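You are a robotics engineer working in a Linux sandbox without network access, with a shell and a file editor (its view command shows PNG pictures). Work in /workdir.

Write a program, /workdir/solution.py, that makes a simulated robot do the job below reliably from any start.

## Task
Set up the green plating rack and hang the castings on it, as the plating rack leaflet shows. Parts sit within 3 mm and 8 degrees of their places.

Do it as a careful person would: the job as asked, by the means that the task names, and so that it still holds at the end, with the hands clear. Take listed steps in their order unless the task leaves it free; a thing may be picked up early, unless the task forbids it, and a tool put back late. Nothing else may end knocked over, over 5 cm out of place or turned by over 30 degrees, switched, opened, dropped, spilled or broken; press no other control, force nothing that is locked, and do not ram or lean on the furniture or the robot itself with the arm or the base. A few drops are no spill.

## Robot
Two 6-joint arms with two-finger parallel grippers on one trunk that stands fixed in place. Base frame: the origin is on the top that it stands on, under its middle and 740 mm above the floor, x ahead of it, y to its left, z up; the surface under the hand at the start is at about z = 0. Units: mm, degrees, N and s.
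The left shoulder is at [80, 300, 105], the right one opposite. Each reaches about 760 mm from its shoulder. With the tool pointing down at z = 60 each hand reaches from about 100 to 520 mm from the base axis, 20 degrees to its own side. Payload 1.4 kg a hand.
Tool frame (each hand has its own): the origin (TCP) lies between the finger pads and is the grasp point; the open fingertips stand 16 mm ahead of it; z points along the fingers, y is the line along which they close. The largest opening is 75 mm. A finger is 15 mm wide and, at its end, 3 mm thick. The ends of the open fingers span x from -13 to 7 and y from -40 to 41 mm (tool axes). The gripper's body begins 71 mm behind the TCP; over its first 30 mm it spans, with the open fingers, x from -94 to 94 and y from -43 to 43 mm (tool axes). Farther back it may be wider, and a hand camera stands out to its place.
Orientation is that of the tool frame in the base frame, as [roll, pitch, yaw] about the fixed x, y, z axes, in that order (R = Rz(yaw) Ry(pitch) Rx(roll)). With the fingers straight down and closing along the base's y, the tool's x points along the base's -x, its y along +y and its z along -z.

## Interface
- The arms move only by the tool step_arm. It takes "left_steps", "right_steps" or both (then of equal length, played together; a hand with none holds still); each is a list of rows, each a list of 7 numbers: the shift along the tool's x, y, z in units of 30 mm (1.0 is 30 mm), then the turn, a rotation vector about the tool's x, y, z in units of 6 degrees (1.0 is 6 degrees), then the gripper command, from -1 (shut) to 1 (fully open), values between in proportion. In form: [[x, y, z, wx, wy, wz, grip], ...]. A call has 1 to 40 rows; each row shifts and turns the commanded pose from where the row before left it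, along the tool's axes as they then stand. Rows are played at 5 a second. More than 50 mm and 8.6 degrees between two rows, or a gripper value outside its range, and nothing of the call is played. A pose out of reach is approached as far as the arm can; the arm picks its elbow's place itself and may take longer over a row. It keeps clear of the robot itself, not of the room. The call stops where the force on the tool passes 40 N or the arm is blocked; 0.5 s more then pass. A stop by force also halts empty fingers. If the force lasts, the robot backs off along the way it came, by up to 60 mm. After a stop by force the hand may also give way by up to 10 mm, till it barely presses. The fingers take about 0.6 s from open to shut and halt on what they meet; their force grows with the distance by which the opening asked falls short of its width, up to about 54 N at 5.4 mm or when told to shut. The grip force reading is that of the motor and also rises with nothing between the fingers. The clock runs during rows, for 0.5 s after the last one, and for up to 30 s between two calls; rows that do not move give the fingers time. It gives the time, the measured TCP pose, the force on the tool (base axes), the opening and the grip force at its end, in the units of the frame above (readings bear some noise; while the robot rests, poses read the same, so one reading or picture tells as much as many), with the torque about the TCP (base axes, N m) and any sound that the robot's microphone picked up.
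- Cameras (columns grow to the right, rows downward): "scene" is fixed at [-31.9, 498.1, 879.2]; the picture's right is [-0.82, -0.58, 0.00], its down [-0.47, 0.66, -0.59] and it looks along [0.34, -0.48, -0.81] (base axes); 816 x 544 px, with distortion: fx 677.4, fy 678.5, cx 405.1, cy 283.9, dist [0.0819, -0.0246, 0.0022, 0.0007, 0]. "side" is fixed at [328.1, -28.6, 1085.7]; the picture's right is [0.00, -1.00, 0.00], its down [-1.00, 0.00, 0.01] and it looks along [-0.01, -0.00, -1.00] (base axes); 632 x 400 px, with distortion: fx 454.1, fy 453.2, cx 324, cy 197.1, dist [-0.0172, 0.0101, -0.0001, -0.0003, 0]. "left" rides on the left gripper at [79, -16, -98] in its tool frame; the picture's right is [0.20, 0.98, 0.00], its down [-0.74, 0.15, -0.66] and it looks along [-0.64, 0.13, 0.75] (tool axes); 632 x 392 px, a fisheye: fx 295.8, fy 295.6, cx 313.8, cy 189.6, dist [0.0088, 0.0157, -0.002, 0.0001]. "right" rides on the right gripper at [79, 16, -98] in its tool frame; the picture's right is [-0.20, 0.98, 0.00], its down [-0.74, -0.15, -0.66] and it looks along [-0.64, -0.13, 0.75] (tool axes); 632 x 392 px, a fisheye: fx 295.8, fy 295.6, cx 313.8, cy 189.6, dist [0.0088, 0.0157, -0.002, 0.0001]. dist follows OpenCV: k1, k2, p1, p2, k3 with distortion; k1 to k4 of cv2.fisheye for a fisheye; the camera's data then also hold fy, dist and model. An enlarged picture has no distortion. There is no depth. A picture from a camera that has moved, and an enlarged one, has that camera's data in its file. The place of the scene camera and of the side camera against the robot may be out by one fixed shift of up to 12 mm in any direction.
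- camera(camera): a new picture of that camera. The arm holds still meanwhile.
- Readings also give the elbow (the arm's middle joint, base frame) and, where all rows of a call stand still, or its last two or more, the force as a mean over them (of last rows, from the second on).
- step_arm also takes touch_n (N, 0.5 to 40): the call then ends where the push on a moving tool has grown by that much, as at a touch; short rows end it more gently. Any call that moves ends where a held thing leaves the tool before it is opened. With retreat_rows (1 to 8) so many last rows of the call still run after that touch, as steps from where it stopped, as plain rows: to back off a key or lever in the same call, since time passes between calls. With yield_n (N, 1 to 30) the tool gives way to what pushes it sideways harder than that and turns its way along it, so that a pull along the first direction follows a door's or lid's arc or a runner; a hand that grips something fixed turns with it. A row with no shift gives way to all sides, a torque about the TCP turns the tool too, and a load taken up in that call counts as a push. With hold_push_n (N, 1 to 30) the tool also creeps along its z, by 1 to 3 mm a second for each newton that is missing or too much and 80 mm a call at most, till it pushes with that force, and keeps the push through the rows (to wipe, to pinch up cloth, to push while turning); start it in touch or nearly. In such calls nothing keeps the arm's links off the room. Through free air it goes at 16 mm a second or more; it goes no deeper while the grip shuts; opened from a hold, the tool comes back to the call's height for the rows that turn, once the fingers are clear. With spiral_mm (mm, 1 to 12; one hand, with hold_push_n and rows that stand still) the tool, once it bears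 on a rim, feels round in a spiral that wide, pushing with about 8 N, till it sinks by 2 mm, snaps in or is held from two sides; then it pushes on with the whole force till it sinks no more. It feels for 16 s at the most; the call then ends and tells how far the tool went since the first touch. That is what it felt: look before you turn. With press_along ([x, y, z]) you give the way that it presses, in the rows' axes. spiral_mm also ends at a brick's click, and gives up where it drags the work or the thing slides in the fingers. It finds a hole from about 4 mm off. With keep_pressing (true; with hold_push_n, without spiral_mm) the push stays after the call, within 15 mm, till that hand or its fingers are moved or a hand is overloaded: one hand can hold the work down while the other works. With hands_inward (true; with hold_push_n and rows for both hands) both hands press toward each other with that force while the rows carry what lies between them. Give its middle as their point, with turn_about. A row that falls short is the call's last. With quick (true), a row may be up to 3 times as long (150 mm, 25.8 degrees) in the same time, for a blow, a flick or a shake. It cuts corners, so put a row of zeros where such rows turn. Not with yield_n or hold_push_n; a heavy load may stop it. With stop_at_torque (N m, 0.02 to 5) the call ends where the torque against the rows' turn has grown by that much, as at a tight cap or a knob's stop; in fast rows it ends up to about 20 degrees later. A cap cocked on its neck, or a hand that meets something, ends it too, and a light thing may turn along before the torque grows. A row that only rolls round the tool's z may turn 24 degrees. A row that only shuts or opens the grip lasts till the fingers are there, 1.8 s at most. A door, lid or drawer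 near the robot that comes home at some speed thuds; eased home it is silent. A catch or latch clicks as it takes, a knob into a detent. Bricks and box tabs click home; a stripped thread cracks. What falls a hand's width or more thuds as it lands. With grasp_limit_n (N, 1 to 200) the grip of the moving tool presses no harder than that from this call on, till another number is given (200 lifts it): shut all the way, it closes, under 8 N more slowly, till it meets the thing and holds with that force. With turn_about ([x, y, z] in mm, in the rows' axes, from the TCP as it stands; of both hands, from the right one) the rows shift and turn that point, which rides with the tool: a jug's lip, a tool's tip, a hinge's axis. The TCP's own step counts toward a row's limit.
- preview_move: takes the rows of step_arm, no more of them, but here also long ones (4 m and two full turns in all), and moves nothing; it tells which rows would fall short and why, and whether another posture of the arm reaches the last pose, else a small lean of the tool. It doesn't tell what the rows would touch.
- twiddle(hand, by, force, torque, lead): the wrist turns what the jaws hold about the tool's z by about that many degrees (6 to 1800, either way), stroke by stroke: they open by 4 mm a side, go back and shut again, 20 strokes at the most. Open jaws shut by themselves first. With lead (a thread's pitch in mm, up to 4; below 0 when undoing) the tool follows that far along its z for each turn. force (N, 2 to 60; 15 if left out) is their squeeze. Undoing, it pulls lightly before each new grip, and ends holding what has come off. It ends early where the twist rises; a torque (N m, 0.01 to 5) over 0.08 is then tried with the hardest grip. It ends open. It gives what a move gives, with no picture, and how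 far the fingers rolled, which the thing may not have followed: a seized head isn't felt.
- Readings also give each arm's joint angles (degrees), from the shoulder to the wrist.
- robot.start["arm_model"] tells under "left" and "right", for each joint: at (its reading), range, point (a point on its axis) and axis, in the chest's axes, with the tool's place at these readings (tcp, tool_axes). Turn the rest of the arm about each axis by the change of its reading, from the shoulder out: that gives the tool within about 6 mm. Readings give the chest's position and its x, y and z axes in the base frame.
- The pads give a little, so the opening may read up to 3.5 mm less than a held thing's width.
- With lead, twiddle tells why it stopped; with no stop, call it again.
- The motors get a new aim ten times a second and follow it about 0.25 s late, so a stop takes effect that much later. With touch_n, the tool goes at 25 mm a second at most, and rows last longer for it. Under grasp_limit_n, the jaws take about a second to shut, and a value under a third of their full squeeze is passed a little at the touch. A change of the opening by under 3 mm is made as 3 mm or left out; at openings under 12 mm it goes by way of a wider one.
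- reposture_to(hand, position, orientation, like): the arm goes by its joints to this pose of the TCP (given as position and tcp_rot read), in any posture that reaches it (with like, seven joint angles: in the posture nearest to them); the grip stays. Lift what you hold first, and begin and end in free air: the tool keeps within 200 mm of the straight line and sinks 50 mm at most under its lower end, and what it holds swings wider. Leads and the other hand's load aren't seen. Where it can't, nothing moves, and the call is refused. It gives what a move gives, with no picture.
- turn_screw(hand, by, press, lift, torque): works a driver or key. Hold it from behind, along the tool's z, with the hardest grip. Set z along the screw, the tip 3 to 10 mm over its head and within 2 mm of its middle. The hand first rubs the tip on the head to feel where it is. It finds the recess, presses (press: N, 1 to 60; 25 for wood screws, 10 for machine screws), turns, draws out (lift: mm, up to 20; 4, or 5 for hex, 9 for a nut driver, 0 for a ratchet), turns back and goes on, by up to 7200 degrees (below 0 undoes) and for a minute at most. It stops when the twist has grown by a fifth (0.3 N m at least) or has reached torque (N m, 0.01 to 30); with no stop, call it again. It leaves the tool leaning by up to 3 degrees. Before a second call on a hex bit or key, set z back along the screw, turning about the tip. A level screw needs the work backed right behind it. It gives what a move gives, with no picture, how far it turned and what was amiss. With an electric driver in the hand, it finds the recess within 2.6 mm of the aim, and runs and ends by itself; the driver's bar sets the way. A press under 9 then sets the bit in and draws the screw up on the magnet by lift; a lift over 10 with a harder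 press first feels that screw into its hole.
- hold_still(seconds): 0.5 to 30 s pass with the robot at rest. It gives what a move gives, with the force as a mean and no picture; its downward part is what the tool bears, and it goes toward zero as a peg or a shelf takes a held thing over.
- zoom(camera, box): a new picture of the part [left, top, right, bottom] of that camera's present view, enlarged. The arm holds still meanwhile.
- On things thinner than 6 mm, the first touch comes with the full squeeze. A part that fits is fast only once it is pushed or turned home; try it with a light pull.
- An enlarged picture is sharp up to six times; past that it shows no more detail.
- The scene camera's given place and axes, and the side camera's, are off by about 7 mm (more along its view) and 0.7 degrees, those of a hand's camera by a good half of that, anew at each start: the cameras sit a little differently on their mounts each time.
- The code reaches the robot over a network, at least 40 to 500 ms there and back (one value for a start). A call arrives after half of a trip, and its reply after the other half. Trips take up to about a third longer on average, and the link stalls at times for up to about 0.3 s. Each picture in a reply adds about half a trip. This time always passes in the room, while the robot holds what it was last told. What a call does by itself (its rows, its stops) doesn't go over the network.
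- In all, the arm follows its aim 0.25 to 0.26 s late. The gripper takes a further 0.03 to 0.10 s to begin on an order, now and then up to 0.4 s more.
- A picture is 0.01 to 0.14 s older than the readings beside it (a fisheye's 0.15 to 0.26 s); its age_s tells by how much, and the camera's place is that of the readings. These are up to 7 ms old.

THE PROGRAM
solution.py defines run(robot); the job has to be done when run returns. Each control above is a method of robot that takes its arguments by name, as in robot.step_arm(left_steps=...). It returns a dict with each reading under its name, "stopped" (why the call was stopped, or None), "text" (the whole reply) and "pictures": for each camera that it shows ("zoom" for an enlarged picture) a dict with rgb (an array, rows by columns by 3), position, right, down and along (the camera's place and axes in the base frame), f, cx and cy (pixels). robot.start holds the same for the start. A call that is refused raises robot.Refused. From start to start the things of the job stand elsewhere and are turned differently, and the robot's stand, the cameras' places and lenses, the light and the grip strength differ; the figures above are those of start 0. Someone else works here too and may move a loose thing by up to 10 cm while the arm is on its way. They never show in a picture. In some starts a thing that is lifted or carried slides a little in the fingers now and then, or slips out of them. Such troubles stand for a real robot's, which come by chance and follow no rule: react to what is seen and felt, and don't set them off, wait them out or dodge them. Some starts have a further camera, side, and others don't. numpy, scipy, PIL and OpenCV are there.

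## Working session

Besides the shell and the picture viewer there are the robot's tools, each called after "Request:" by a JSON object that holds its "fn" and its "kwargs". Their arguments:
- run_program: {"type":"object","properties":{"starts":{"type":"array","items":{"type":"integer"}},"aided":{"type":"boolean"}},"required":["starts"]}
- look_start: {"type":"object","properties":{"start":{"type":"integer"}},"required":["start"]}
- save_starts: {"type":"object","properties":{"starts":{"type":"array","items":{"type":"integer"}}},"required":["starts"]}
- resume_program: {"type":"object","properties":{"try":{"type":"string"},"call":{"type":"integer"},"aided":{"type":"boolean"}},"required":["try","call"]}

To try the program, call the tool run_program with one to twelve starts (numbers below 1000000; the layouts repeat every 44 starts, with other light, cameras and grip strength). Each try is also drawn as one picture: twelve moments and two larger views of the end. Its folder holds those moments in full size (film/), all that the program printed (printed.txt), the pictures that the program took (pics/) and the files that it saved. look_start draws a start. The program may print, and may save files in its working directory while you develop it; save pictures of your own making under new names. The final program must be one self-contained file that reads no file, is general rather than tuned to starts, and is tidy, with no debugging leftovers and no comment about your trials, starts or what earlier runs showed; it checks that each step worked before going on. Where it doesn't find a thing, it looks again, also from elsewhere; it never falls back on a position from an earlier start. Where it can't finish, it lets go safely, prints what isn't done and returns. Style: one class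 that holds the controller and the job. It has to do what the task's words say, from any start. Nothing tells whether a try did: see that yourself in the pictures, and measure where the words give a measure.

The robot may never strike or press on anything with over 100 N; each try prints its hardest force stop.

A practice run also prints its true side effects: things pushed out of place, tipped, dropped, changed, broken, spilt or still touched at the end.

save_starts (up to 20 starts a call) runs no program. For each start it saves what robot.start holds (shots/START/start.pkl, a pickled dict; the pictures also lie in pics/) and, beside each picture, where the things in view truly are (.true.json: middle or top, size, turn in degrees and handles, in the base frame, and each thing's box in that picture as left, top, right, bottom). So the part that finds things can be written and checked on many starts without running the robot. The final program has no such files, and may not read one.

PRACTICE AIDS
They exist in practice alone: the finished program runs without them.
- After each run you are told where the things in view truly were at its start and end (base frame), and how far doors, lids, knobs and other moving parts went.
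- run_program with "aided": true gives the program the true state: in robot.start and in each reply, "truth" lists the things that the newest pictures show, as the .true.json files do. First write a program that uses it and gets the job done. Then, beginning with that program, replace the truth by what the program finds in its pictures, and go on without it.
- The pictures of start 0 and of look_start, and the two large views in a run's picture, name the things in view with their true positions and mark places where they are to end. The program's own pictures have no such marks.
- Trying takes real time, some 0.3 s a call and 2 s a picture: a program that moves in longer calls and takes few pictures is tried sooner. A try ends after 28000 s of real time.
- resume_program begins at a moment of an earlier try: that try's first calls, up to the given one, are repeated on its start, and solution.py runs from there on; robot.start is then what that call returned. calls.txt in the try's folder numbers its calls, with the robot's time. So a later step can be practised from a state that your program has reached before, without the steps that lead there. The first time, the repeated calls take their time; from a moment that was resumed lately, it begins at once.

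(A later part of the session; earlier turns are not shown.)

```bash
cd /workdir && cat src/p3.py
```

```text
# ---------------------------------------------------------------- the job's parts, seats and grasps

def seats():
    """The leaflet's steps in order: each part's kind and its pose in the rack's frame."""
    bars = [Bag(kind='bar', pose=frame(x, 0, top - POCKET_DEPTH + 9), base=None, thing=None) for x, top in POCKETS]
    castings = [Bag(kind=kind, pose=bar.pose @ frame(-13.5, y, -7 - np.sqrt((radius - WALL) ** 2 - 2.5 ** 2)), base=bar,
                    thing=None) for (kind, radius), bar in zip(RADIUS.items(), bars[::-1]) for y in PRONGS[::-1]]
    hooks = [Bag(kind='hook', pose=frame(POST_X, y, POST_TOP + 6.9), base=None, thing=None) for y in (POST_Y, -POST_Y)]
    return bars + castings + hooks


def resting(kind):
    """The ways in which a part lies on a level top, the usual one first."""
    if kind in RADIUS:
        return [frame(z=RADIUS[kind]), frame(z=3.5, ry=90)]
    if kind == 'hook':
        return [frame(z=6.5, rx=96), frame(z=6.5, rx=-96)]
    return [frame(z=9), frame(z=3, ry=90), frame(z=8, ry=-50)]


def grasp(at, tilt, pad_x, pad_z, width, cost):
    """A tool pose in a part's frame: down on to `at`, tilted toward its x, with that spot of the pads on it."""
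    pose = at @ frame(ry=180 - tilt) @ frame(-pad_x, 0, -pad_z)
    return Bag(pose=pose, width=width, cost=cost)


def grasps(kind):
    if kind in RADIUS:
        deep = (1, 12) if kind == 'medium hoop' else (.5, 11)
        ways = [(tilt, *deep) for tilt in (45, 39, 32, 54, 20, 5, -15)] + [(70, -1.5, 14.2), (80, -.5, 14), (90, 1, 13.7)]
        return [grasp(np.eye(4), *way, 2 * RADIUS[kind], abs(way[0] - 43) / 10) for way in ways]
    if kind == 'bar':
        ways = [(60, 14), (60, 24), (60, 2), (55, -12), (45, 14), (45, 25), (45, 34), (30, 34), (30, 40), (30, 45)]
        return [grasp(frame(0, end * along, 1.5, rz=-90 * end), tilt, 1, 12, 6, abs(tilt - 14) / 15 + (60 - along) / 15)
                for along, tilt in ways for end in (1, -1)]
    return [grasp(frame(rx=90 * face) @ frame(rz=90 * face * end), tilt, 1 + 1.5 * end, 13, 11.8, abs(tilt + 20) / 15)
            for tilt in (-20, -10, 0, 15) for face in (1, -1) for end in (1, -1)]


def likenesses(kind):
    """The turns that leave a part as it is."""
    if kind not in RADIUS:
        return np.eye(4)[None]
    return np.array([frame(rz=flip) @ frame(rx=roll) for flip in (0, 180) for roll in range(0, 360, 9)])


PARTS = ['bar', *RADIUS, 'hook']
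GRASPS = {kind: grasps(kind) for kind in PARTS}
TURNING_GRASPS = [grasp(frame(z=2, rz=way), tilt, 1.5, 12, 11.8, abs(tilt - 45) / 15)
                  for tilt in (45, 35, 60) for way in (0, 90, -90, 180)]
LIKENESSES = {kind: likenesses(kind) for kind in PARTS}
TRAY_SLOTS = [(kind, frame(x, y, 5 + RADIUS[kind])) for kind, y in (('medium hoop', -3.8), ('large hoop', 52.2))
              for x in (-60, -20, 20, 60)]

SPARE_OPENING = 14.
BACK_OFF = 28.
TIGHT = 20.  # the cost of a reach that leaves no margin
GOOD_SCORE = {'green': .55, 'copper': .55, 'gold': .5, 'silver': .35}
SEAT_PLAY = {'bar': [2., 1., .5], 'hook': [3., 3., 6.], **dict.fromkeys(RADIUS, [1., 4., 6.])}  # likely turns
PARKED = np.array([0., -25, 110, 80, 0, 0])
MAST = np.array([[0, 0, z, 48 if z < 60 else 32] for z in range(0, 760, 30)], float)
# An arm's errors: joint offsets, sag and play, then the tool's pose and the foot's place.
ARM_SIGMAS = np.r_[[2.] * 6, [.15] * 6, [.12] * 6, [1.5] * 3, [.4] * 3, [3.] * 3]
ARM_GUESS = np.r_[[0.] * 12, [-.14, -.04, -.04, -.12, -.14, -.18], [0.] * 9]
# A joint's lag: its friction, the friction's growth with load, its sag under load; then the drift of the command.
LAG_GUESS = np.r_[.41, .18, .55, .58, .68, .62, 0, .12, .04, .15, .12, 0, 0, -.03, -.02, [0.] * 6]
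LAG_SIGMAS = np.r_[[.2] * 6, 0, .035, .04, .08, .08, 0, [.035] * 6, [.3] * 3]
LEAST_STEP = np.array([.12, .35, .25, .15, .15, .15])  # friction lets no joint move by less
MAP_LOW, MAP_HIGH, MAP_CELL = np.array([-40, -800]), np.array([800, 800]), 4


def cheapest(options):
    return min(options, key=lambda option: option.cost, default=None)


class Setback(Exception):
    """A step did not work out; the job looks again and goes on."""


class PlatingRackJob:
    def __init__(self, robot):
        self.robot = robot
        self.lenses = dict(robot.start['pictures'])
        self.fixed = {name: self.given_pose(lens) for name, lens in self.lenses.items() if name in ('scene', 'side')}
        size = len(ARM_GUESS)
        self.arms = [self.new_arm('left', 1, slice(0, size)), self.new_arm('right', -1, slice(size, 2 * size))]
        self.read(robot.start)
        self.errors = np.r_[ARM_GUESS, ARM_GUESS, 0, 0, 0]  # those of both arms, then the rack's x, y and heading
        self.errors_cov = np.diag(np.square(np.r_[ARM_SIGMAS, ARM_SIGMAS, 15, 15, 2]))
        self.seats = seats()
        self.rack = Bag(kind='frame', pose=np.eye(4), seat=None)
        self.things = []
        self.tries = []
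        self.busy = None
        self.in_doubt = True
        self.overviews = []
        self.clutter_depth = np.full((MAP_HIGH - MAP_LOW) // MAP_CELL, -200., np.float32)
        self.clutter_tall = np.zeros(self.clutter_depth.shape, bool)

    @staticmethod
    def given_pose(lens):
        pose = frame(*lens['position'])
        pose[:3, :3] = Rotation.from_matrix(np.array([lens['right'], lens['down'], lens['along']]).T).as_matrix()
        return pose

    def new_arm(self, name, side, part):
        start = self.robot.start
        tool = frame(*start[name + '_position'])
        tool[:3, :3] = Rotation.from_euler('xyz', start[name + '_tcp_rot'], degrees=True).as_matrix()
        q = angles_for(side, tool)
        return Bag(name=name, side=side, part=part, q=q, aim=q.copy(), play=np.zeros(6), grip=75., opening=75.,
                   mount=inv(tool) @ self.given_pose(self.lenses[name]), mount_cov=spread([2.2, 2.2, 4.5, .2, .2, .3]),
                   trim=np.eye(4), lag=LAG_GUESS, lag_cov=np.diag(np.square(LAG_SIGMAS)), told=None,
                   held=None, hold=None, width=0., in_step=False, way_out=[])

    # ------------------------------------------------------------ moving an arm

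    def read(self, reply):
        for arm in self.arms:
            arm.told = [float(angle) for angle in reply[arm.name + '_joint angles']]
            q = (np.delete(arm.told, 2) - [0, 0, 0, 0, 90, 0]) * [-arm.side, 1, 1, 1, -arm.side, -arm.side]
            frames = chain(arm.side, q)
            rows = jacobian(frames, frames[-1, :3, 3])[:3]
            q += rows.T @ np.linalg.solve(rows @ rows.T + np.eye(3), reply[arm.name + '_position'] - frames[-1, :3, 3])
            arm.play = np.clip(arm.play + np.where(abs(q - arm.q) > .08, q - arm.q, 0) / .18, -1, 1)
            arm.q, arm.opening = q, reply[arm.name + '_gripper_width']

    def tool_pose(self, arm, q=None, errors=None):
        """Where the tool truly is, now or at the joint readings q."""
        q, play = (arm.q, arm.play) if q is None else (q, 0)
        own = (self.errors if errors is None else errors)[arm.part]
        true = q + own[:6] + own[6:12] * gravity(chain(arm.side, q)) + own[12:18] * play
        return frame(*own[24:]) @ chain(arm.side, true)[-1] @ frame(*own[18:24]) @ arm.trim

    def solve(self, arm, pose):
        """The joint readings at which the tool truly has this pose."""
        q = ideal = angles_for(arm.side, pose)
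        for _ in range(3):
            if leeway(q) > -10:
                q = q + ideal - angles_for(arm.side, self.tool_pose(arm, q))
        return q

    @staticmethod
    def lag_terms(arm, q, way):
        """What each joint's lag depends on, and the covariance of what that leaves open."""
        frames = chain(arm.side, q)
        load, drift = gravity(frames), np.linalg.pinv(jacobian(frames, frames[-1, :3, 3]))[:, :3]
        return (np.hstack([np.diag(way), np.diag(way * abs(load)), np.diag(load), drift]),
                .5 ** 2 * drift @ drift.T + np.diag(np.square([.04, .08, .08, .14, .13, .14])))

    def lag(self, arm, q, way):
        """How far each joint comes to rest behind its command."""
        return self.lag_terms(arm, q, way)[0] @ arm.lag

    def learn_lag(self, arm, way):
        arm.lag_cov[-3:, -3:] += .15 ** 2 * np.eye(3)
        terms, noise = self.lag_terms(arm, arm.q, way)
        moved = way != 0
        terms, surprise = terms[moved], (arm.aim - arm.q - terms @ arm.lag)[moved]
        weight = inv(terms @ arm.lag_cov @ terms.T + noise[moved][:, moved])
        gain = arm.lag_cov @ terms.T @ weight
        arm.lag = arm.lag + gain @ surprise / max(1, np.sqrt(surprise @ weight @ surprise / 15))
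        arm.lag_cov -= gain @ terms @ arm.lag_cov

    def play_rows(self, arm, aims, **options):
        poses = [chain(arm.side, q)[-1] for q in [arm.aim] + aims]
        rows = [[*map(float, twist(inv(a) @ b) / [30, 30, 30, 6, 6, 6]), arm.grip / 37.5 - 1]
                for a, b in zip(poses, poses[1:])]
        for first in range(0, len(rows), 40):
            reply = self.robot.step_arm(**{arm.name + '_steps': rows[first:first + 40]}, **options)
            self.read(reply)
            arm.aim = aims[first:first + 40][-1]
            if reply['stopped'] or 'short' in reply['text']:
                arm.in_step = False
                raise Setback(f"the {arm.name} arm stopped: {reply['stopped'] or 'a row fell short'}")

    def drive(self, arm, path, pace=30., free=True):
        """Moves smoothly through these joint readings, by up to `pace` mm a row, aiming ahead by the joints' lag."""
        self.get_in_step(arm)
        aims, lengths, q = [arm.aim], [0.], arm.q
        for target in path:
            way = np.sign(target - q) * (abs(target - q) > .6 * LEAST_STEP)
            before, q = q, np.where(way, target, q)
            taut = before + self.lag(arm, before, .7 * way)
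            aims.append(np.where(way * (aims[-1] - taut) > 0, aims[-1], taut))
            aim, least = q + self.lag(arm, q, way), aims[-1] + np.clip(q - before, -.4, .4) * .7
            aims.append(np.clip(np.where(way * (least - aim) > 0, least, aim), LOWEST, HIGHEST))
        for a, b in zip(aims, aims[1:]):
            poses = [chain(arm.side, q)[-1] for q in np.linspace(a, b, 7)]
            steps = np.array([twist(inv(c) @ d) for c, d in zip(poses, poses[1:])]) * [1, 1, 1, 5, 5, 5]
            lengths.append(lengths[-1] + 6 * norm(steps.reshape(-1, 3), axis=1).max() + 1e-6)
        times = np.linspace(0, 1, 4 + int(1.5 * lengths[-1] / pace))[1:]
        along = lengths[-1] * np.r_[times ** 2 * (3 - 2 * times), 1]
        self.play_rows(arm, list(np.array([np.interp(along, lengths, column) for column in np.transpose(aims)]).T))
        self.learn_lag(arm, free * way * (way * (arm.q - before) > .25))

    def glide(self, arm, poses, pace=8., free=True):
        """Moves the tool through these poses in straight lines."""
        here, path = self.tool_pose(arm), []
        for pose in poses:
            change = twist(inv(here) @ pose)
            shares = np.linspace(0, 1, 2 + int(max(norm(change[:3]) / 30, norm(change[3:]) / 6)))[1:]
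            path += [self.solve(arm, here @ frame(*share * change)) for share in shares]
            here = pose
        if leeway(np.array(path)).min() < -1:
            raise Setback(f'out of reach of the {arm.name} arm')
        self.drive(arm, path, pace, free)

    def settle(self, arm, target, about, tolerance, free=True):
        """Nudges the fewest joints until the tool is at `target`, within a tolerance that holds in the frame `about`."""
        rider, tolerance, misses = inv(target) @ about, np.array(tolerance, float), [np.inf] * 2
        for _ in range(6 if free else 3):
            here = self.tool_pose(arm) @ rider
            miss = twist(inv(here) @ about) / tolerance
            misses.append(norm(miss))
            if abs(miss).max() < 1 or misses[-1] > .9 * misses[-3]:
                return
            rows = np.kron(np.eye(2), here[:3, :3].T) @ jacobian(chain(arm.side, arm.q), here[:3, 3]) / tolerance[:, None]
            choices, noise = [(miss @ miss, np.zeros(6))], self.lag_terms(arm, arm.q, np.zeros(6))[1]
            for used in list(itertools.product((False, True), repeat=6))[1:]:
                step = np.linalg.lstsq(rows * used, miss, rcond=None)[0] * used
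                step = np.sign(step) * np.maximum(abs(step), LEAST_STEP)
                choices.append((np.sum((miss - rows @ step) ** 2) + .6 * np.sum(rows * used @ noise * rows * used), step))
            step = min(choices, key=lambda choice: choice[0])[1]
            if not step.any():
                return
            step = step - self.errors[arm.part][12:18] * (np.sign(step) - arm.play) * (step != 0)
            self.drive(arm, [arm.q + step], 5., free)

    def set_grip(self, arm, opening):
        self.get_in_step(arm)
        arm.grip = float(np.clip(opening, 0, 75))
        self.play_rows(arm, [arm.aim] * 3)

    def get_in_step(self, arm):
        """Gives the arm a command that is known exactly, since rows only count from the last one."""
        if arm.in_step:
            return
        arm.aim, arm.in_step = np.clip(arm.q, LOWEST + .5, HIGHEST - .5), True
        arm.lag = np.r_[arm.lag[:-3], 0, 0, 0]
        arm.lag_cov[-3:], arm.lag_cov[:, -3:] = 0, 0
        pose = chain(arm.side, arm.aim)[-1]
        turned = Rotation.from_matrix(pose[:3, :3]).as_euler('xyz', degrees=True)
        try:
            self.read(self.robot.reposture_to(hand=arm.name, position=pose[:3, 3].tolist(),
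                                              orientation=turned.tolist(), like=arm.told))
        except self.robot.Refused:
            arm.lag_cov[-3:, -3:] = 6 ** 2 * np.eye(3)

    # ------------------------------------------------------------ keeping clear

    def body_balls(self, arm, q, tool, opening, first_link=10):
        hand = hand_balls(arm.side, round(opening))
        return np.vstack([np.c_[apply(tool, hand[:, :3]), hand[:, 3]], link_balls(chain(arm.side, q))[first_link:]])

    def other(self, arm):
        return self.arms[arm.side > 0]

    def robot_balls(self, arms):
        """Balls that cover the mast and, with the room that the robot keeps around them, these arms as they stand."""
        balls = np.vstack([np.zeros((0, 4))] + [self.body_balls(arm, arm.q, self.tool_pose(arm), 50, 0) for arm in arms])
        return np.vstack([MAST, balls[(balls[:, 3] > 15) | (balls[:, 3] < 1)] + [0, 0, 0, 32]])

    def clutter_gap(self, balls, cautious):
        """The distance to things that are not the job's.  They are taken to slope, or to be sheer if `cautious`."""
        cell = tuple(np.clip((balls[:, :2] - MAP_LOW) / MAP_CELL + .5, 0, np.subtract(self.clutter_depth.shape, 1))
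                     .astype(int).T)
        depth, tall = self.clutter_depth[cell], self.clutter_tall[cell]
        above = np.where(tall, balls[:, 2] - 330 if cautious else (balls[:, 2] - 12 - 1.45 * depth) / 1.76, np.inf)
        return (np.maximum(-depth, np.minimum(above, balls[:, 2] - 22)) - balls[:, 3]).min()

    def gap(self, balls, others, ignored=(), enough=10., cautious=False):
        """The least distance from these balls to the table, the things on it and the balls `others`."""
        gap = min(enough, (balls[:, 2] - balls[:, 3]).min(), self.clutter_gap(balls, cautious))
        low, high = (balls[:, :3] - balls[:, 3:]).min(0), (balls[:, :3] + balls[:, 3:]).max(0)
        others = others[box_distance(others[:, :3] - (low + high) / 2, (high - low) / 2) < others[:, 3] + gap]
        if len(others):
            gap = min(gap, (cdist(balls[:, :3], others[:, :3]) - balls[:, 3:] - others[:, 3]).min())
        for thing in self.things:
            shape = SHAPES[thing.kind]
            middle, size = apply(thing.pose, shape.middle), abs(thing.pose[:3, :3]) @ shape.half + 25
            if (middle + size > low).all() and (middle - size < high).all() and all(thing is not x for x in ignored):
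                gap = gap_to(shape, thing.pose, balls, gap)
        return gap

    def gap_at(self, arm, q, others, cautious):
        tool = self.tool_pose(arm, q)
        balls = self.body_balls(arm, q, tool, max(arm.grip, arm.opening))
        if arm.held:
            load = SHAPES[arm.held.kind].balls
            balls = np.vstack([balls, np.c_[apply(tool @ arm.hold, load[:, :3]), load[:, 3]]])
        return self.gap(balls, others, [arm.held], 16., cautious)

    def route(self, arm, goal, cautious):
        """Joint readings that lead to the goal clear of everything, or None."""
        others = self.robot_balls([self.other(arm)])
        ends = [arm.q, goal]
        end_gaps = [self.gap_at(arm, q, others, cautious) for q in ends]
        reach = np.array([7., 7, 6, 4, 4, 2.5])  # mm for a degree of each joint
        rng = np.random.default_rng(len(self.things))
        nodes = ends + [q + [0, -lift, fold, 0, 0, 0] for q in ends for lift in (7, 15, 28) for fold in (-10, 0, 18)]
        nodes += [np.r_[q[0], PARKED[1:4] + [0, -raised, 0], q[4:] * roll] for q in ends for raised in (0, 25) for roll in (0, 1)]
        nodes += [arm.q + (goal - arm.q) * share + rng.normal([0, -15, -5, 0, 0, 0], [12, 14, 18, 15, 12, 15])
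                  for share in np.linspace(0, 1, 40)]
        nodes = np.array(ends + [q for q in nodes[2:] if leeway(q) > 3 and q[1] > PARKED[1] - 8
                                 and self.gap_at(arm, q, others, cautious) > 15])
        lengths = cdist(nodes * reach, nodes * reach) + 25
        cleared = set()

        def is_clear(a, b):
            for q in rng.permutation(np.linspace(nodes[a], nodes[b], 2 + int(lengths[a, b] / 18))[1:-1]):
                needed = min(13, *(gap - 2 + norm((q - end) * reach) / 8 for gap, end in zip(end_gaps, ends)))
                if self.gap_at(arm, q, others, cautious) < needed:
                    lengths[a, b] = lengths[b, a] = np.inf
                    return False
            cleared.add((a, b))
            return True

        for _ in range(250):
            following, path = dijkstra(lengths, indices=1, return_predecessors=True)[1], [0]
            if following[0] < 0:
                break
            while path[-1] != 1:
                path.append(following[path[-1]])
            if all(leg in cleared or is_clear(*leg) for leg in zip(path, path[1:])):
                return list(nodes[path[1:]])
        return None

    def travel(self, arm, goal, grip=None):
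        if leeway(goal) < 0:
            raise Setback(f'out of reach of the {arm.name} arm')
        arm.grip = arm.grip if grip is None else float(grip)
        path = self.route(arm, goal, True) or self.route(arm, goal, False)
        if not path:
            raise Setback(f'no clear way for the {arm.name} arm')
        self.drive(arm, path, 24. if arm.held else 36.)

    def idle_swing(self, arm):
        toward = self.rack.pose[:2, 3] - np.multiply(JOINTS[0][0][:2], [1, arm.side])
        return np.degrees(np.arctan2(toward[1], toward[0])) + 42 * arm.side

    def park(self, arm, swing=None, others=None):
        """Folds an arm up, facing as near to `swing` as there is room; by default away from the rack."""
        others = self.robot_balls([self.other(arm)]) if others is None else others
        swing = self.idle_swing(arm) if swing is None else swing
        postures = [PARKED + [swing + turn, 0, -raised, 0, 0, 0] for turn in sorted(range(-60, 61, 15), key=abs)
                    for raised in (0, 25)]
        goal = max(postures, key=lambda q: self.gap_at(arm, q, others, True))
        if abs(goal - arm.q).max() > 4:
            self.travel(arm, goal)

    def room_for(self, arm, tool):
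        """The balls that the other arm has to keep clear of when this one goes to that pose."""
        return np.vstack([self.robot_balls([arm]), self.body_balls(arm, self.solve(arm, tool), tool, 50) + [0, 0, 0, 50]])

    def make_way(self, arm, tool):
        """Parks the other arm unless it is idle and well clear of where this one is going."""
        idle, others = self.other(arm), self.room_for(arm, tool)
        if self.busy is not arm or self.gap_at(idle, idle.q, others, False) < 15:
            self.park(idle, others=others)
        self.busy = arm
```

```bash
cd /workdir && cat src/p4.py
```

```text
    # ------------------------------------------------------------ looking

    def camera_pose(self, name):
        if name in self.fixed:
            return self.fixed[name]
        arm = self.arms[name == 'right']
        return self.tool_pose(arm) @ arm.mount

    def raw_pixels(self, name, points):
        """Where points lie in a camera's own, distorted picture, and which of them are inside it."""
        lens, local = self.lenses[name], apply(inv(self.camera_pose(name)), points)
        local[:, 2] = np.maximum(local[:, 2], norm(local[:, :2], axis=1) / (1.1 if name in self.fixed else 5))
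        matrix = np.array([[lens['f'], 0, lens['cx']], [0, lens.get('fy', lens['f']), lens['cy']], [0, 0, 1.]])
        dist = np.array(lens.get('dist', np.zeros(5)), float)
        model = cv2.fisheye if len(dist) == 4 else cv2
        at = model.projectPoints(local[:, None], np.zeros(3), np.zeros(3), matrix, dist)[0][:, 0]
        return at, ((at > 0) & (at < lens['rgb'].shape[1::-1])).all(1)

    def take_view(self, name, middle, size, focal_limit=np.inf):
        """An enlarged picture of that part of the camera's own."""
        whole = np.array(self.lenses[name]['rgb'].shape[1::-1])
        largest = whole if name in self.fixed else whole[[1, 1]]
        size = largest * np.clip((size / largest).max(), whole[0] / 6 / largest[0], 1)
        corner = np.clip(middle - size / 2, 0, whole - size)
        picture = self.robot.zoom(camera=name, box=[int(v) for v in (*corner, *(corner + size))])['pictures']['zoom']
        scale = min(1., focal_limit / picture['f'])
        view = Bag(name=name, rgb=cv2.resize(picture['rgb'], None, fx=scale, fy=scale, interpolation=cv2.INTER_AREA),
                   f=picture['f'] * scale, centre=(np.array([picture['cx'], picture['cy']]) + .5) * scale - .5,
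                   pose=self.camera_pose(name), cache={})
        view.hidden = self.robot_mask(view)
        return view

    def robot_mask(self, view, postures=None):
        """What the robot covers in a view, as it stands or with these arms, joint readings and tool poses."""
        postures = postures or [(arm, arm.q, self.tool_pose(arm)) for arm in self.arms]
        balls = np.vstack([MAST] + [self.body_balls(arm, q, tool, 0, 0) for arm, q, tool in postures if arm.name != view.name])
        balls = balls[(balls[:, 3] > 15) & (apply(inv(view.pose), balls[:, :3])[:, 2] > balls[:, 3])]
        mask = paint(view, balls[:, None, :3] + balls[:, None, 3:] * 1.15 * unit([*CORNERS, *np.eye(3), *-np.eye(3)]))
        for arm, _, tool in postures:
            mask |= grown(paint(view, hand_shape(arm.opening).hulls, tool), 1.5 + view.f / norm((tool - view.pose)[:3, 3]))
        return mask

    def look_at(self, name, points, margin):
        """A view of these points and so many mm around them."""
        at, inside = self.raw_pixels(name, points)
        if not inside.any():
            inside[:] = True
        distance = np.median(norm(np.asarray(points)[inside] - self.camera_pose(name)[:3, 3], axis=1))
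        low, high = at[inside].min(0), at[inside].max(0)
        return self.take_view(name, (low + high) / 2, high - low + 2 * margin * self.lenses[name]['f'] / distance,
                              5 * distance)

    def look_at_thing(self, name, thing, margin):
        return self.look_at(name, apply(thing.pose, SHAPES[thing.kind].balls[:, :3]), margin)

    def wide_views(self, name):
        width, height = self.lenses[name]['rgb'].shape[1::-1]
        middles = [width / 2] if name in self.fixed else [.37 * width, .63 * width]
        return [self.take_view(name, np.array([x, height / 2]), np.array([width, height])) for x in middles]

    def masked(self, view, *shown, margin=2):
        """What the robot and the known things, other than the tray and those `shown`, cover in a view."""
        mask = np.zeros_like(view.hidden)
        for thing in self.things:
            if thing.kind != 'tray' and all(thing is not x for x in shown):
                paint(view, SHAPES[thing.kind].hulls, thing.pose, mask)
        return grown(mask, margin) | view.hidden

    def masked_for(self, view, part):
        """What hides a part in a view, or would be taken for it."""
        mask, colour = np.zeros_like(view.hidden), SHAPES[part.kind].colour
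        for thing in self.things:
            if thing is not part:
                shape = SHAPES[thing.kind]
                alike = colour == shape.colour or {colour, shape.colour} == {'copper', 'gold'}
                paint(view, shape.hulls, thing.pose, mask, None if alike else part.pose[:3, 3])
        return grown(mask, 2) | view.hidden

    def carry_along(self):
        """Brings up to date the poses of the rack, of what is on it and of what the hands hold."""
        self.rack.pose = frame(*self.errors[-3:-1], rz=self.errors[-1])
        for thing in self.things:
            if thing.seat:
                thing.pose = self.rack.pose @ thing.on_rack
        for arm in self.arms:
            if arm.held:
                arm.held.pose = self.tool_pose(arm) @ arm.hold

    # ------------------------------------------------------------ the rack as a gauge

    def doubt_rack(self, shift, turn):
        self.errors_cov[-3:, -3:] += np.diag(np.square([shift, shift, turn]))

    def move_rack_to(self, pose):
        self.errors[-3:] = *pose[:2, 3], heading(pose)
        self.doubt_rack(8, 2)
        self.carry_along()

    def find_rack(self):
        """Looks for the frame anywhere on the table."""
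        for left, right in ((75, 0), (30, 0), (75, 50)):
            self.park(self.arms[0], left)
            self.park(self.arms[1], right)
            for name in self.fixed:
                wide = self.wide_views(name)[0]
                guesses = rack_guesses(wide)
                view = self.look_at(name, apply(guesses[0], SHAPES['frame'].balls[:, :3]), 40)
                found = best_fit(view, SHAPES['frame'], guesses, [9, 9, 9, .7, .7, 4], view.hidden)
                if found.score > .5 and found.count > 300:
                    self.move_rack_to(found.pose)
                    return
        raise Setback('the rack is not to be seen')

    def gauge_shape(self):
        """The frame together with the bars that sit in it."""
        frame_shape, bar = SHAPES['frame'], SHAPES['bar']
        shifts = [seat.pose[:3, 3] for seat in self.seats if seat.kind == 'bar' and seat.thing]
        edges = bar.edges[abs(bar.edges[:, 1]) < 96][::2]
        return Bag(edges=np.vstack([frame_shape.edges] + [edges + np.r_[shift, np.zeros(10)] for shift in shifts]),
                   hulls=np.vstack([frame_shape.hulls] + [bar.hulls + shift for shift in shifts]), colour='green')

    def sight_rack(self, arm, near=None):
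        """Measures the rack with a hand's camera, which corrects both the rack's pose and the arm's errors."""
        arm.trim = np.eye(4)
        self.carry_along()
        points, lens = apply(self.rack.pose, SHAPES['frame'].balls[:, :3]), self.lenses[arm.name]
        if near is None:
            at, inside = self.raw_pixels(arm.name, points)
            column = np.clip(at[inside, 0].mean() - lens['cx'], -70, 70) if inside.any() else 0
            view = self.take_view(arm.name, np.array([lens['cx'] + column, lens['cy']]), np.full(2, np.inf))
        else:
            view = self.look_at(arm.name, np.vstack([points[norm(points - near, axis=1) < 135], near + 25 * CORNERS]), 8)
        shape = self.gauge_shape()
        bars = [seat.thing for seat in self.seats if seat.kind == 'bar']

        def seen(errors):
            return inv(self.tool_pose(arm, errors=errors) @ arm.mount) @ frame(*errors[-3:-1], rz=errors[-1])

        before = self.errors.copy(), self.errors_cov.copy()
        for doubt in ((.2, .05), (6, 2), None):
            if doubt:
                self.doubt_rack(*doubt)
            else:
                self.move_rack_to(best_fit(view, shape, rack_guesses(view), [6, 6, 2, .5, .5, 4],
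                                           view.hidden).pose)
            back = inv(seen(self.errors))
            rows = np.array([twist(back @ seen(self.errors + nudge)) / .05 for nudge in .05 * np.eye(len(self.errors))]).T
            cov = rows @ self.errors_cov @ rows.T + spread([.4] * 3 + [.13] * 3, back)
            found = fit(view, shape, self.rack.pose, cov, self.masked(view, self.rack, *bars), (20, 15, 11, 8, 6, 4, 3, 3))
            change = twist(inv(self.rack.pose) @ found.pose)
            if found.score > .55 and found.count > 40 and change @ inv(cov) @ change < 30:
                gain = self.errors_cov @ rows.T @ inv(cov)
                self.errors += gain @ change
                self.errors_cov -= gain @ (cov - found.cov) @ gain.T
                self.carry_along()
                view.pose = self.rack.pose @ inv(found.pose) @ view.pose
                arm.trim = inv(self.tool_pose(arm)) @ view.pose @ inv(arm.mount)
                self.carry_along()
                return view
        self.errors, self.errors_cov = before
        self.carry_along()
        raise Setback(f'the {arm.name} hand does not see the rack where it was')

    def sight_fingers(self, arm):
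        """Measures how a hand's camera sits on it."""
        shape, tool = hand_shape(arm.opening), self.tool_pose(arm)
        view = self.look_at(arm.name, apply(tool, shape.edges[:, :3]), 9)
        carry = carrier(arm.mount)
        cov = carry @ arm.mount_cov @ carry.T
        loose = cov + spread([.2, .2, .6, .05, .05, .05], arm.mount)
        found = fit(view, shape, tool, loose, np.zeros_like(view.hidden), (16, 12, 9, 7, 5, 4, 3))
        if found.score > .5:
            gain = cov @ inv(loose)
            arm.mount = inv(frame(*gain @ twist(inv(tool) @ found.pose))) @ arm.mount
            arm.mount_cov = inv(carry) @ (cov - gain @ (loose - found.cov) @ gain.T) @ inv(carry).T
        return found.score > .5

    def viewpoints(self, arm):
        """Postures, well clear of everything and unlike each other, from which a hand sees the whole rack."""
        others = self.robot_balls([self.other(arm)])
        rng, middle, good = np.random.default_rng(0), apply(self.rack.pose, [0, 0, 110]), []
        for q in rng.uniform([-75, -22, 70, 25, -45, -80], [75, 25, 125, 82, 45, 80], (2500, 6)):
            tool = self.tool_pose(arm, q)
            seen = apply(inv(tool @ arm.mount), middle)
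            if 230 < norm(seen) < 430 and (abs(seen[:2] / seen[2] - [0, -.15]) < [.45, .25]).all() and seen[2] > 0:
                balls = self.body_balls(arm, q, tool, 75)
                sideways = abs(balls[:, 1] - (middle[1] + 300 * arm.side) / 2).max() - abs(middle[1] - 300 * arm.side) / 2
                if balls[:, 2].min() > 105 and sideways < 90 and balls[:, 0].max() < middle[0] + 30 \
                        and self.gap(balls, others - [0, 0, 0, 20], enough=45) >= 45:
                    good.append(q)
        chosen = sorted(good, key=lambda q: norm(q - arm.q))[:1]
        while good and len(chosen) < 7:
            chosen.append(max(good, key=lambda q: min(norm(q - taken) for taken in chosen)))
        return chosen

    def calibrate_arm(self, arm):
        sightings = 0
        for q in self.viewpoints(arm):
            try:
                self.travel(arm, q, 75)
                if arm.mount_cov[2, 2] > .5 ** 2:
                    self.sight_fingers(arm)
                self.sight_rack(arm)
                sightings += 1
            except Setback as setback:
                print(setback)
            if sightings == 5:
                break
        self.park(arm)

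    def calibrate_fixed_camera(self, name):
        view = self.look_at_thing(name, self.rack, 40)
        cov = spread([8, 8, 10, .6, .6, .6], inv(self.rack.pose) @ view.pose)
        found = fit(view, self.gauge_shape(), self.rack.pose, cov, view.hidden)
        if found.score > .5 and found.count > 200:
            self.fixed[name] = self.rack.pose @ inv(found.pose) @ view.pose

    # ------------------------------------------------------------ finding the loose parts

    def loose(self, kind):
        return [thing for thing in self.things if thing.kind == kind and not thing.seat]

    def missing(self, kind):
        return sum(seat.kind == kind for seat in self.seats) - sum(thing.kind == kind for thing in self.things)

    def note(self, kind, pose):
        self.things.append(Bag(kind=kind, pose=pose, seat=None, on_rack=None))

    def forget(self, thing):
        self.things = [other for other in self.things if other is not thing]
        self.in_doubt = True
        if thing.seat:
            thing.seat.thing = None

    def top_under(self, point):
        """The height of the tray, of the rack's plate or of the table at a point."""
        tops = [(tray.pose, [80, 76], 12.) for tray in self.loose('tray')] + [(self.rack.pose, [85, 125], 4.)]
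        return next((top for pose, half, top in tops if (abs(apply(inv(pose), point)[:2]) < half).all()), 0.)

    def identify(self, view, kind, blob):
        """The pose in which a part of this kind explains a patch best."""
        shape, hidden, top = SHAPES[kind], self.masked(view), self.top_under(blob.middle)
        pixel, guesses = project(view, blob.middle), []
        if kind == 'bar':
            spare = max(0, 231 - blob.length) / 2
            turns = [frame(rz=blob.heading + 90) @ frame(y=shift) for shift in {0, -spare, spare}]
        else:
            turns = [frame(rz=yaw) for yaw in range(0, 360 if kind == 'hook' else 180, 15)]
        for number, rest in enumerate(resting(kind)):
            in_slot = kind in RADIUS and number == 0 and top == 12
            for turn in turns[:1] if kind in RADIUS and number else turns:
                pose = frame(z=5 if in_slot else top) @ turn @ rest
                middle = pose[:3, :3] @ shape.edges[:, :3].mean(0) + [0, 0, pose[2, 3]]
                guesses.append(frame(*(ground(view, pixel, middle[2]) - middle)) @ pose)
        found = best_fit(view, shape, guesses, [4, 4, 1, 1.5, 1.5, 3 if kind == 'bar' else 9], hidden)
        if kind == 'bar':
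            turned = frame(*found.pose[:3, 3], rz=180) @ frame(*-found.pose[:3, 3]) @ found.pose
            found.pose = max(found.pose, turned, key=lambda pose: support(view, SHAPES['prongs'], pose, hidden))
        return found

    def tray_guesses(self, wide):
        """Where the tray may be, going by its gold hoops or else by where it was last."""
        gold = [blob.middle for blob in self.warm_blobs(wide) if blob.gold]
        gold = np.array([at for at in gold if sum(norm(at - other) < 135 for other in gold) > 2])
        if len(gold) < 3:
            return [slide(wide, SHAPES['tray'], tray.pose @ frame(rz=turn), spread([50, 50, .1, .1, .1, .1]),
                          self.masked(wide))[1] for tray in self.loose('tray') for turn in range(-30, 31, 6)]
        along = np.linalg.svd(gold - gold.mean(0))[2][0]
        middle = ground(wide, project(wide, gold.mean(0)), 22) * [1, 1, 0]
        return [frame(*middle, rz=np.degrees(np.arctan2(along[1], along[0])) + flip) @ frame(shift, 4)
                for flip in (0, 180) for shift in (0, -20, 20)]

    def find_tray(self, wide):
        """Finds the tray and the hoops that stand in its slots."""
        guesses = self.tray_guesses(wide)
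        if not guesses:
            return
        view = self.look_at(wide.name, np.vstack([apply(guess, SHAPES['tray'].hulls[0]) for guess in guesses]), 12)
        found = best_fit(view, SHAPES['tray'], guesses, [3, 3, .7, .2, .2, 3], self.masked(view))
        if found.score < .35:
            return
        ways = [found.pose, found.pose @ frame(rz=180)]
        if not self.loose('tray'):
            self.note('tray', max(ways, key=lambda way: sum(support(view, SHAPES[kind], way @ slot, view.hidden)
                                                            for kind, slot in TRAY_SLOTS)))
        tray = self.loose('tray')[0]
        tray.pose = max(ways, key=lambda way: way[:, 0] @ tray.pose[:, 0])
        for kind, slot in TRAY_SLOTS:
            guess = tray.pose @ slot
            if self.missing(kind) > 0 and all(norm((hoop.pose - guess)[:3, 3]) > 15 for hoop in self.loose(kind)):
                found = fit(view, SHAPES[kind], guess, spread([1, 1.5, .7, 1, 2, 2]), self.masked(view))
                if found.score > .35 and found.count > 40:
                    self.note(kind, found.pose)

    def warm_blobs(self, wide):
        found = [blob for blob in blobs(wide, (tint(wide, 'copper') > .22) & (self.masked(wide) == 0), 10)
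                 if 14 < blob.length < 110]
        for blob in found:
            red, green, blue = blob.rgb
            blob.gold = green - blue > .56 * (red - blue)
        return found

    def find_parts(self, wide):
        """Adds the parts that a wide view shows and that are not known yet."""
        if self.missing('medium hoop') or self.missing('large hoop'):
            self.find_tray(wide)
        self.map_clutter()
        green = (tint(wide, 'green') > .14) & (self.masked(wide, margin=3) == 0)
        leads = [(blob, ['bar']) for blob in blobs(wide, green, 9) if 110 < blob.length < 300 and blob.width < 60]
        leads += [(blob, ['medium hoop'] if blob.gold else ['ring', 'hook']) for blob in self.warm_blobs(wide)]
        for blob, kinds in sorted(leads, key=lambda lead: self.clutter_at(lead[0].middle)):
            if not any(self.missing(kind) for kind in kinds) or self.clutter_at(blob.middle) > 22:
                continue
            ends = apply(frame(*blob.middle, rz=blob.heading), CORNERS * [blob.length / 2, blob.width / 2, 0])
            view = self.look_at(wide.name, ends, 35)
            kind, found = max(((kind, self.identify(view, kind, blob)) for kind in kinds), key=lambda x: x[1].score)
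            whole = len(outline(view, SHAPES[kind], found.pose, np.zeros_like(view.hidden))[0])
            if found.score > .55 and found.count > .6 * whole and self.missing(kind):
                self.note(kind, found.pose)

    def clutter_at(self, point):
        """How deep a point lies within things that are not the job's."""
        cell = np.round((point[:2] - MAP_LOW) / MAP_CELL).astype(int)
        return self.clutter_depth[tuple(cell)] if ((cell >= 0) & (cell < self.clutter_depth.shape)).all() else np.inf

    def map_clutter(self):
        """Maps where no fixed camera sees the bare table: leaflets, walls and whatever else stands about."""
        cells = np.mgrid[MAP_LOW[0]:MAP_HIGH[0]:MAP_CELL, MAP_LOW[1]:MAP_HIGH[1]:MAP_CELL, 0:1][..., 0].transpose(1, 2, 0)
        bare, taken = np.zeros((2, *cells.shape[:2]), bool)
        for view in self.overviews:
            paint(view, [CORNERS * [88, 128, 5]], self.rack.pose, view.known)
            for thing in self.things:
                view.known |= grown(paint(view, SHAPES[thing.kind].hulls, thing.pose), 4)
            at = project(view, cells)
            bare |= sample(np.uint8(view.bare), at) > 0
            taken |= sample(np.uint8(view.taken & (view.known == 0)), at) > 0
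        clutter = cv2.morphologyEx((taken & ~bare).astype(np.uint8), cv2.MORPH_OPEN, np.ones((2, 2), np.uint8))
        clutter = ndimage.binary_fill_holes(cv2.morphologyEx(clutter, cv2.MORPH_CLOSE, np.ones((5, 5), np.uint8)))
        clutter = ndimage.binary_opening(clutter, np.ones((4, 4)))
        if clutter.any():
            inside = ndimage.distance_transform_edt(clutter) * MAP_CELL
            outside, nearest = ndimage.distance_transform_edt(~clutter, return_indices=True)
            labels = ndimage.label(clutter)[0]
            self.clutter_depth = inside - outside * MAP_CELL
            self.clutter_tall = np.isin(labels, labels[inside > 36])[tuple(nearest)]

    def survey(self):
        """Looks afresh, from one stance of the arms after another, until every loose part is known."""
        self.things = [thing for thing in self.things if thing.seat or thing.kind not in PARTS]
        self.overviews, self.in_doubt = [], False
        stances = [(75, 0, self.fixed), (-45, 45, [*self.fixed, 'left', 'right']), (0, 0, ['left', 'right', *self.fixed]),
                   (-75, 75, ['left', 'right']), (40, -40, ['left', 'right', *self.fixed])]
        for left, right, names in stances:
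            self.park(self.arms[0], left)
            self.park(self.arms[1], right)
            wides = {name: self.wide_views(name) for name in names if name in self.fixed}
            for wide, in wides.values():
                wide.bare, wide.taken = table_and_clutter(wide)
                wide.known = wide.hidden.copy()
                self.overviews = self.overviews[-5:] + [wide]
            for name in names:
                for wide in wides.get(name) or self.wide_views(name):
                    self.find_parts(wide)
                    if not any(self.missing(kind) for kind in PARTS):
                        self.map_clutter()
                        return

    def get_ready(self):
        for arm in self.arms:
            self.get_in_step(arm)
            self.sight_fingers(arm)
            self.drive(arm, [arm.q + [0, -22, 0, 0, 0, 0], PARKED - [0, 0, 15, 0, 0, 0], PARKED])
        self.find_rack()
        self.things.append(self.rack)
        for arm in self.arms:
            self.calibrate_arm(arm)
        self.park(self.arms[0], 75)
        for name in self.fixed:
            self.calibrate_fixed_camera(name)
```

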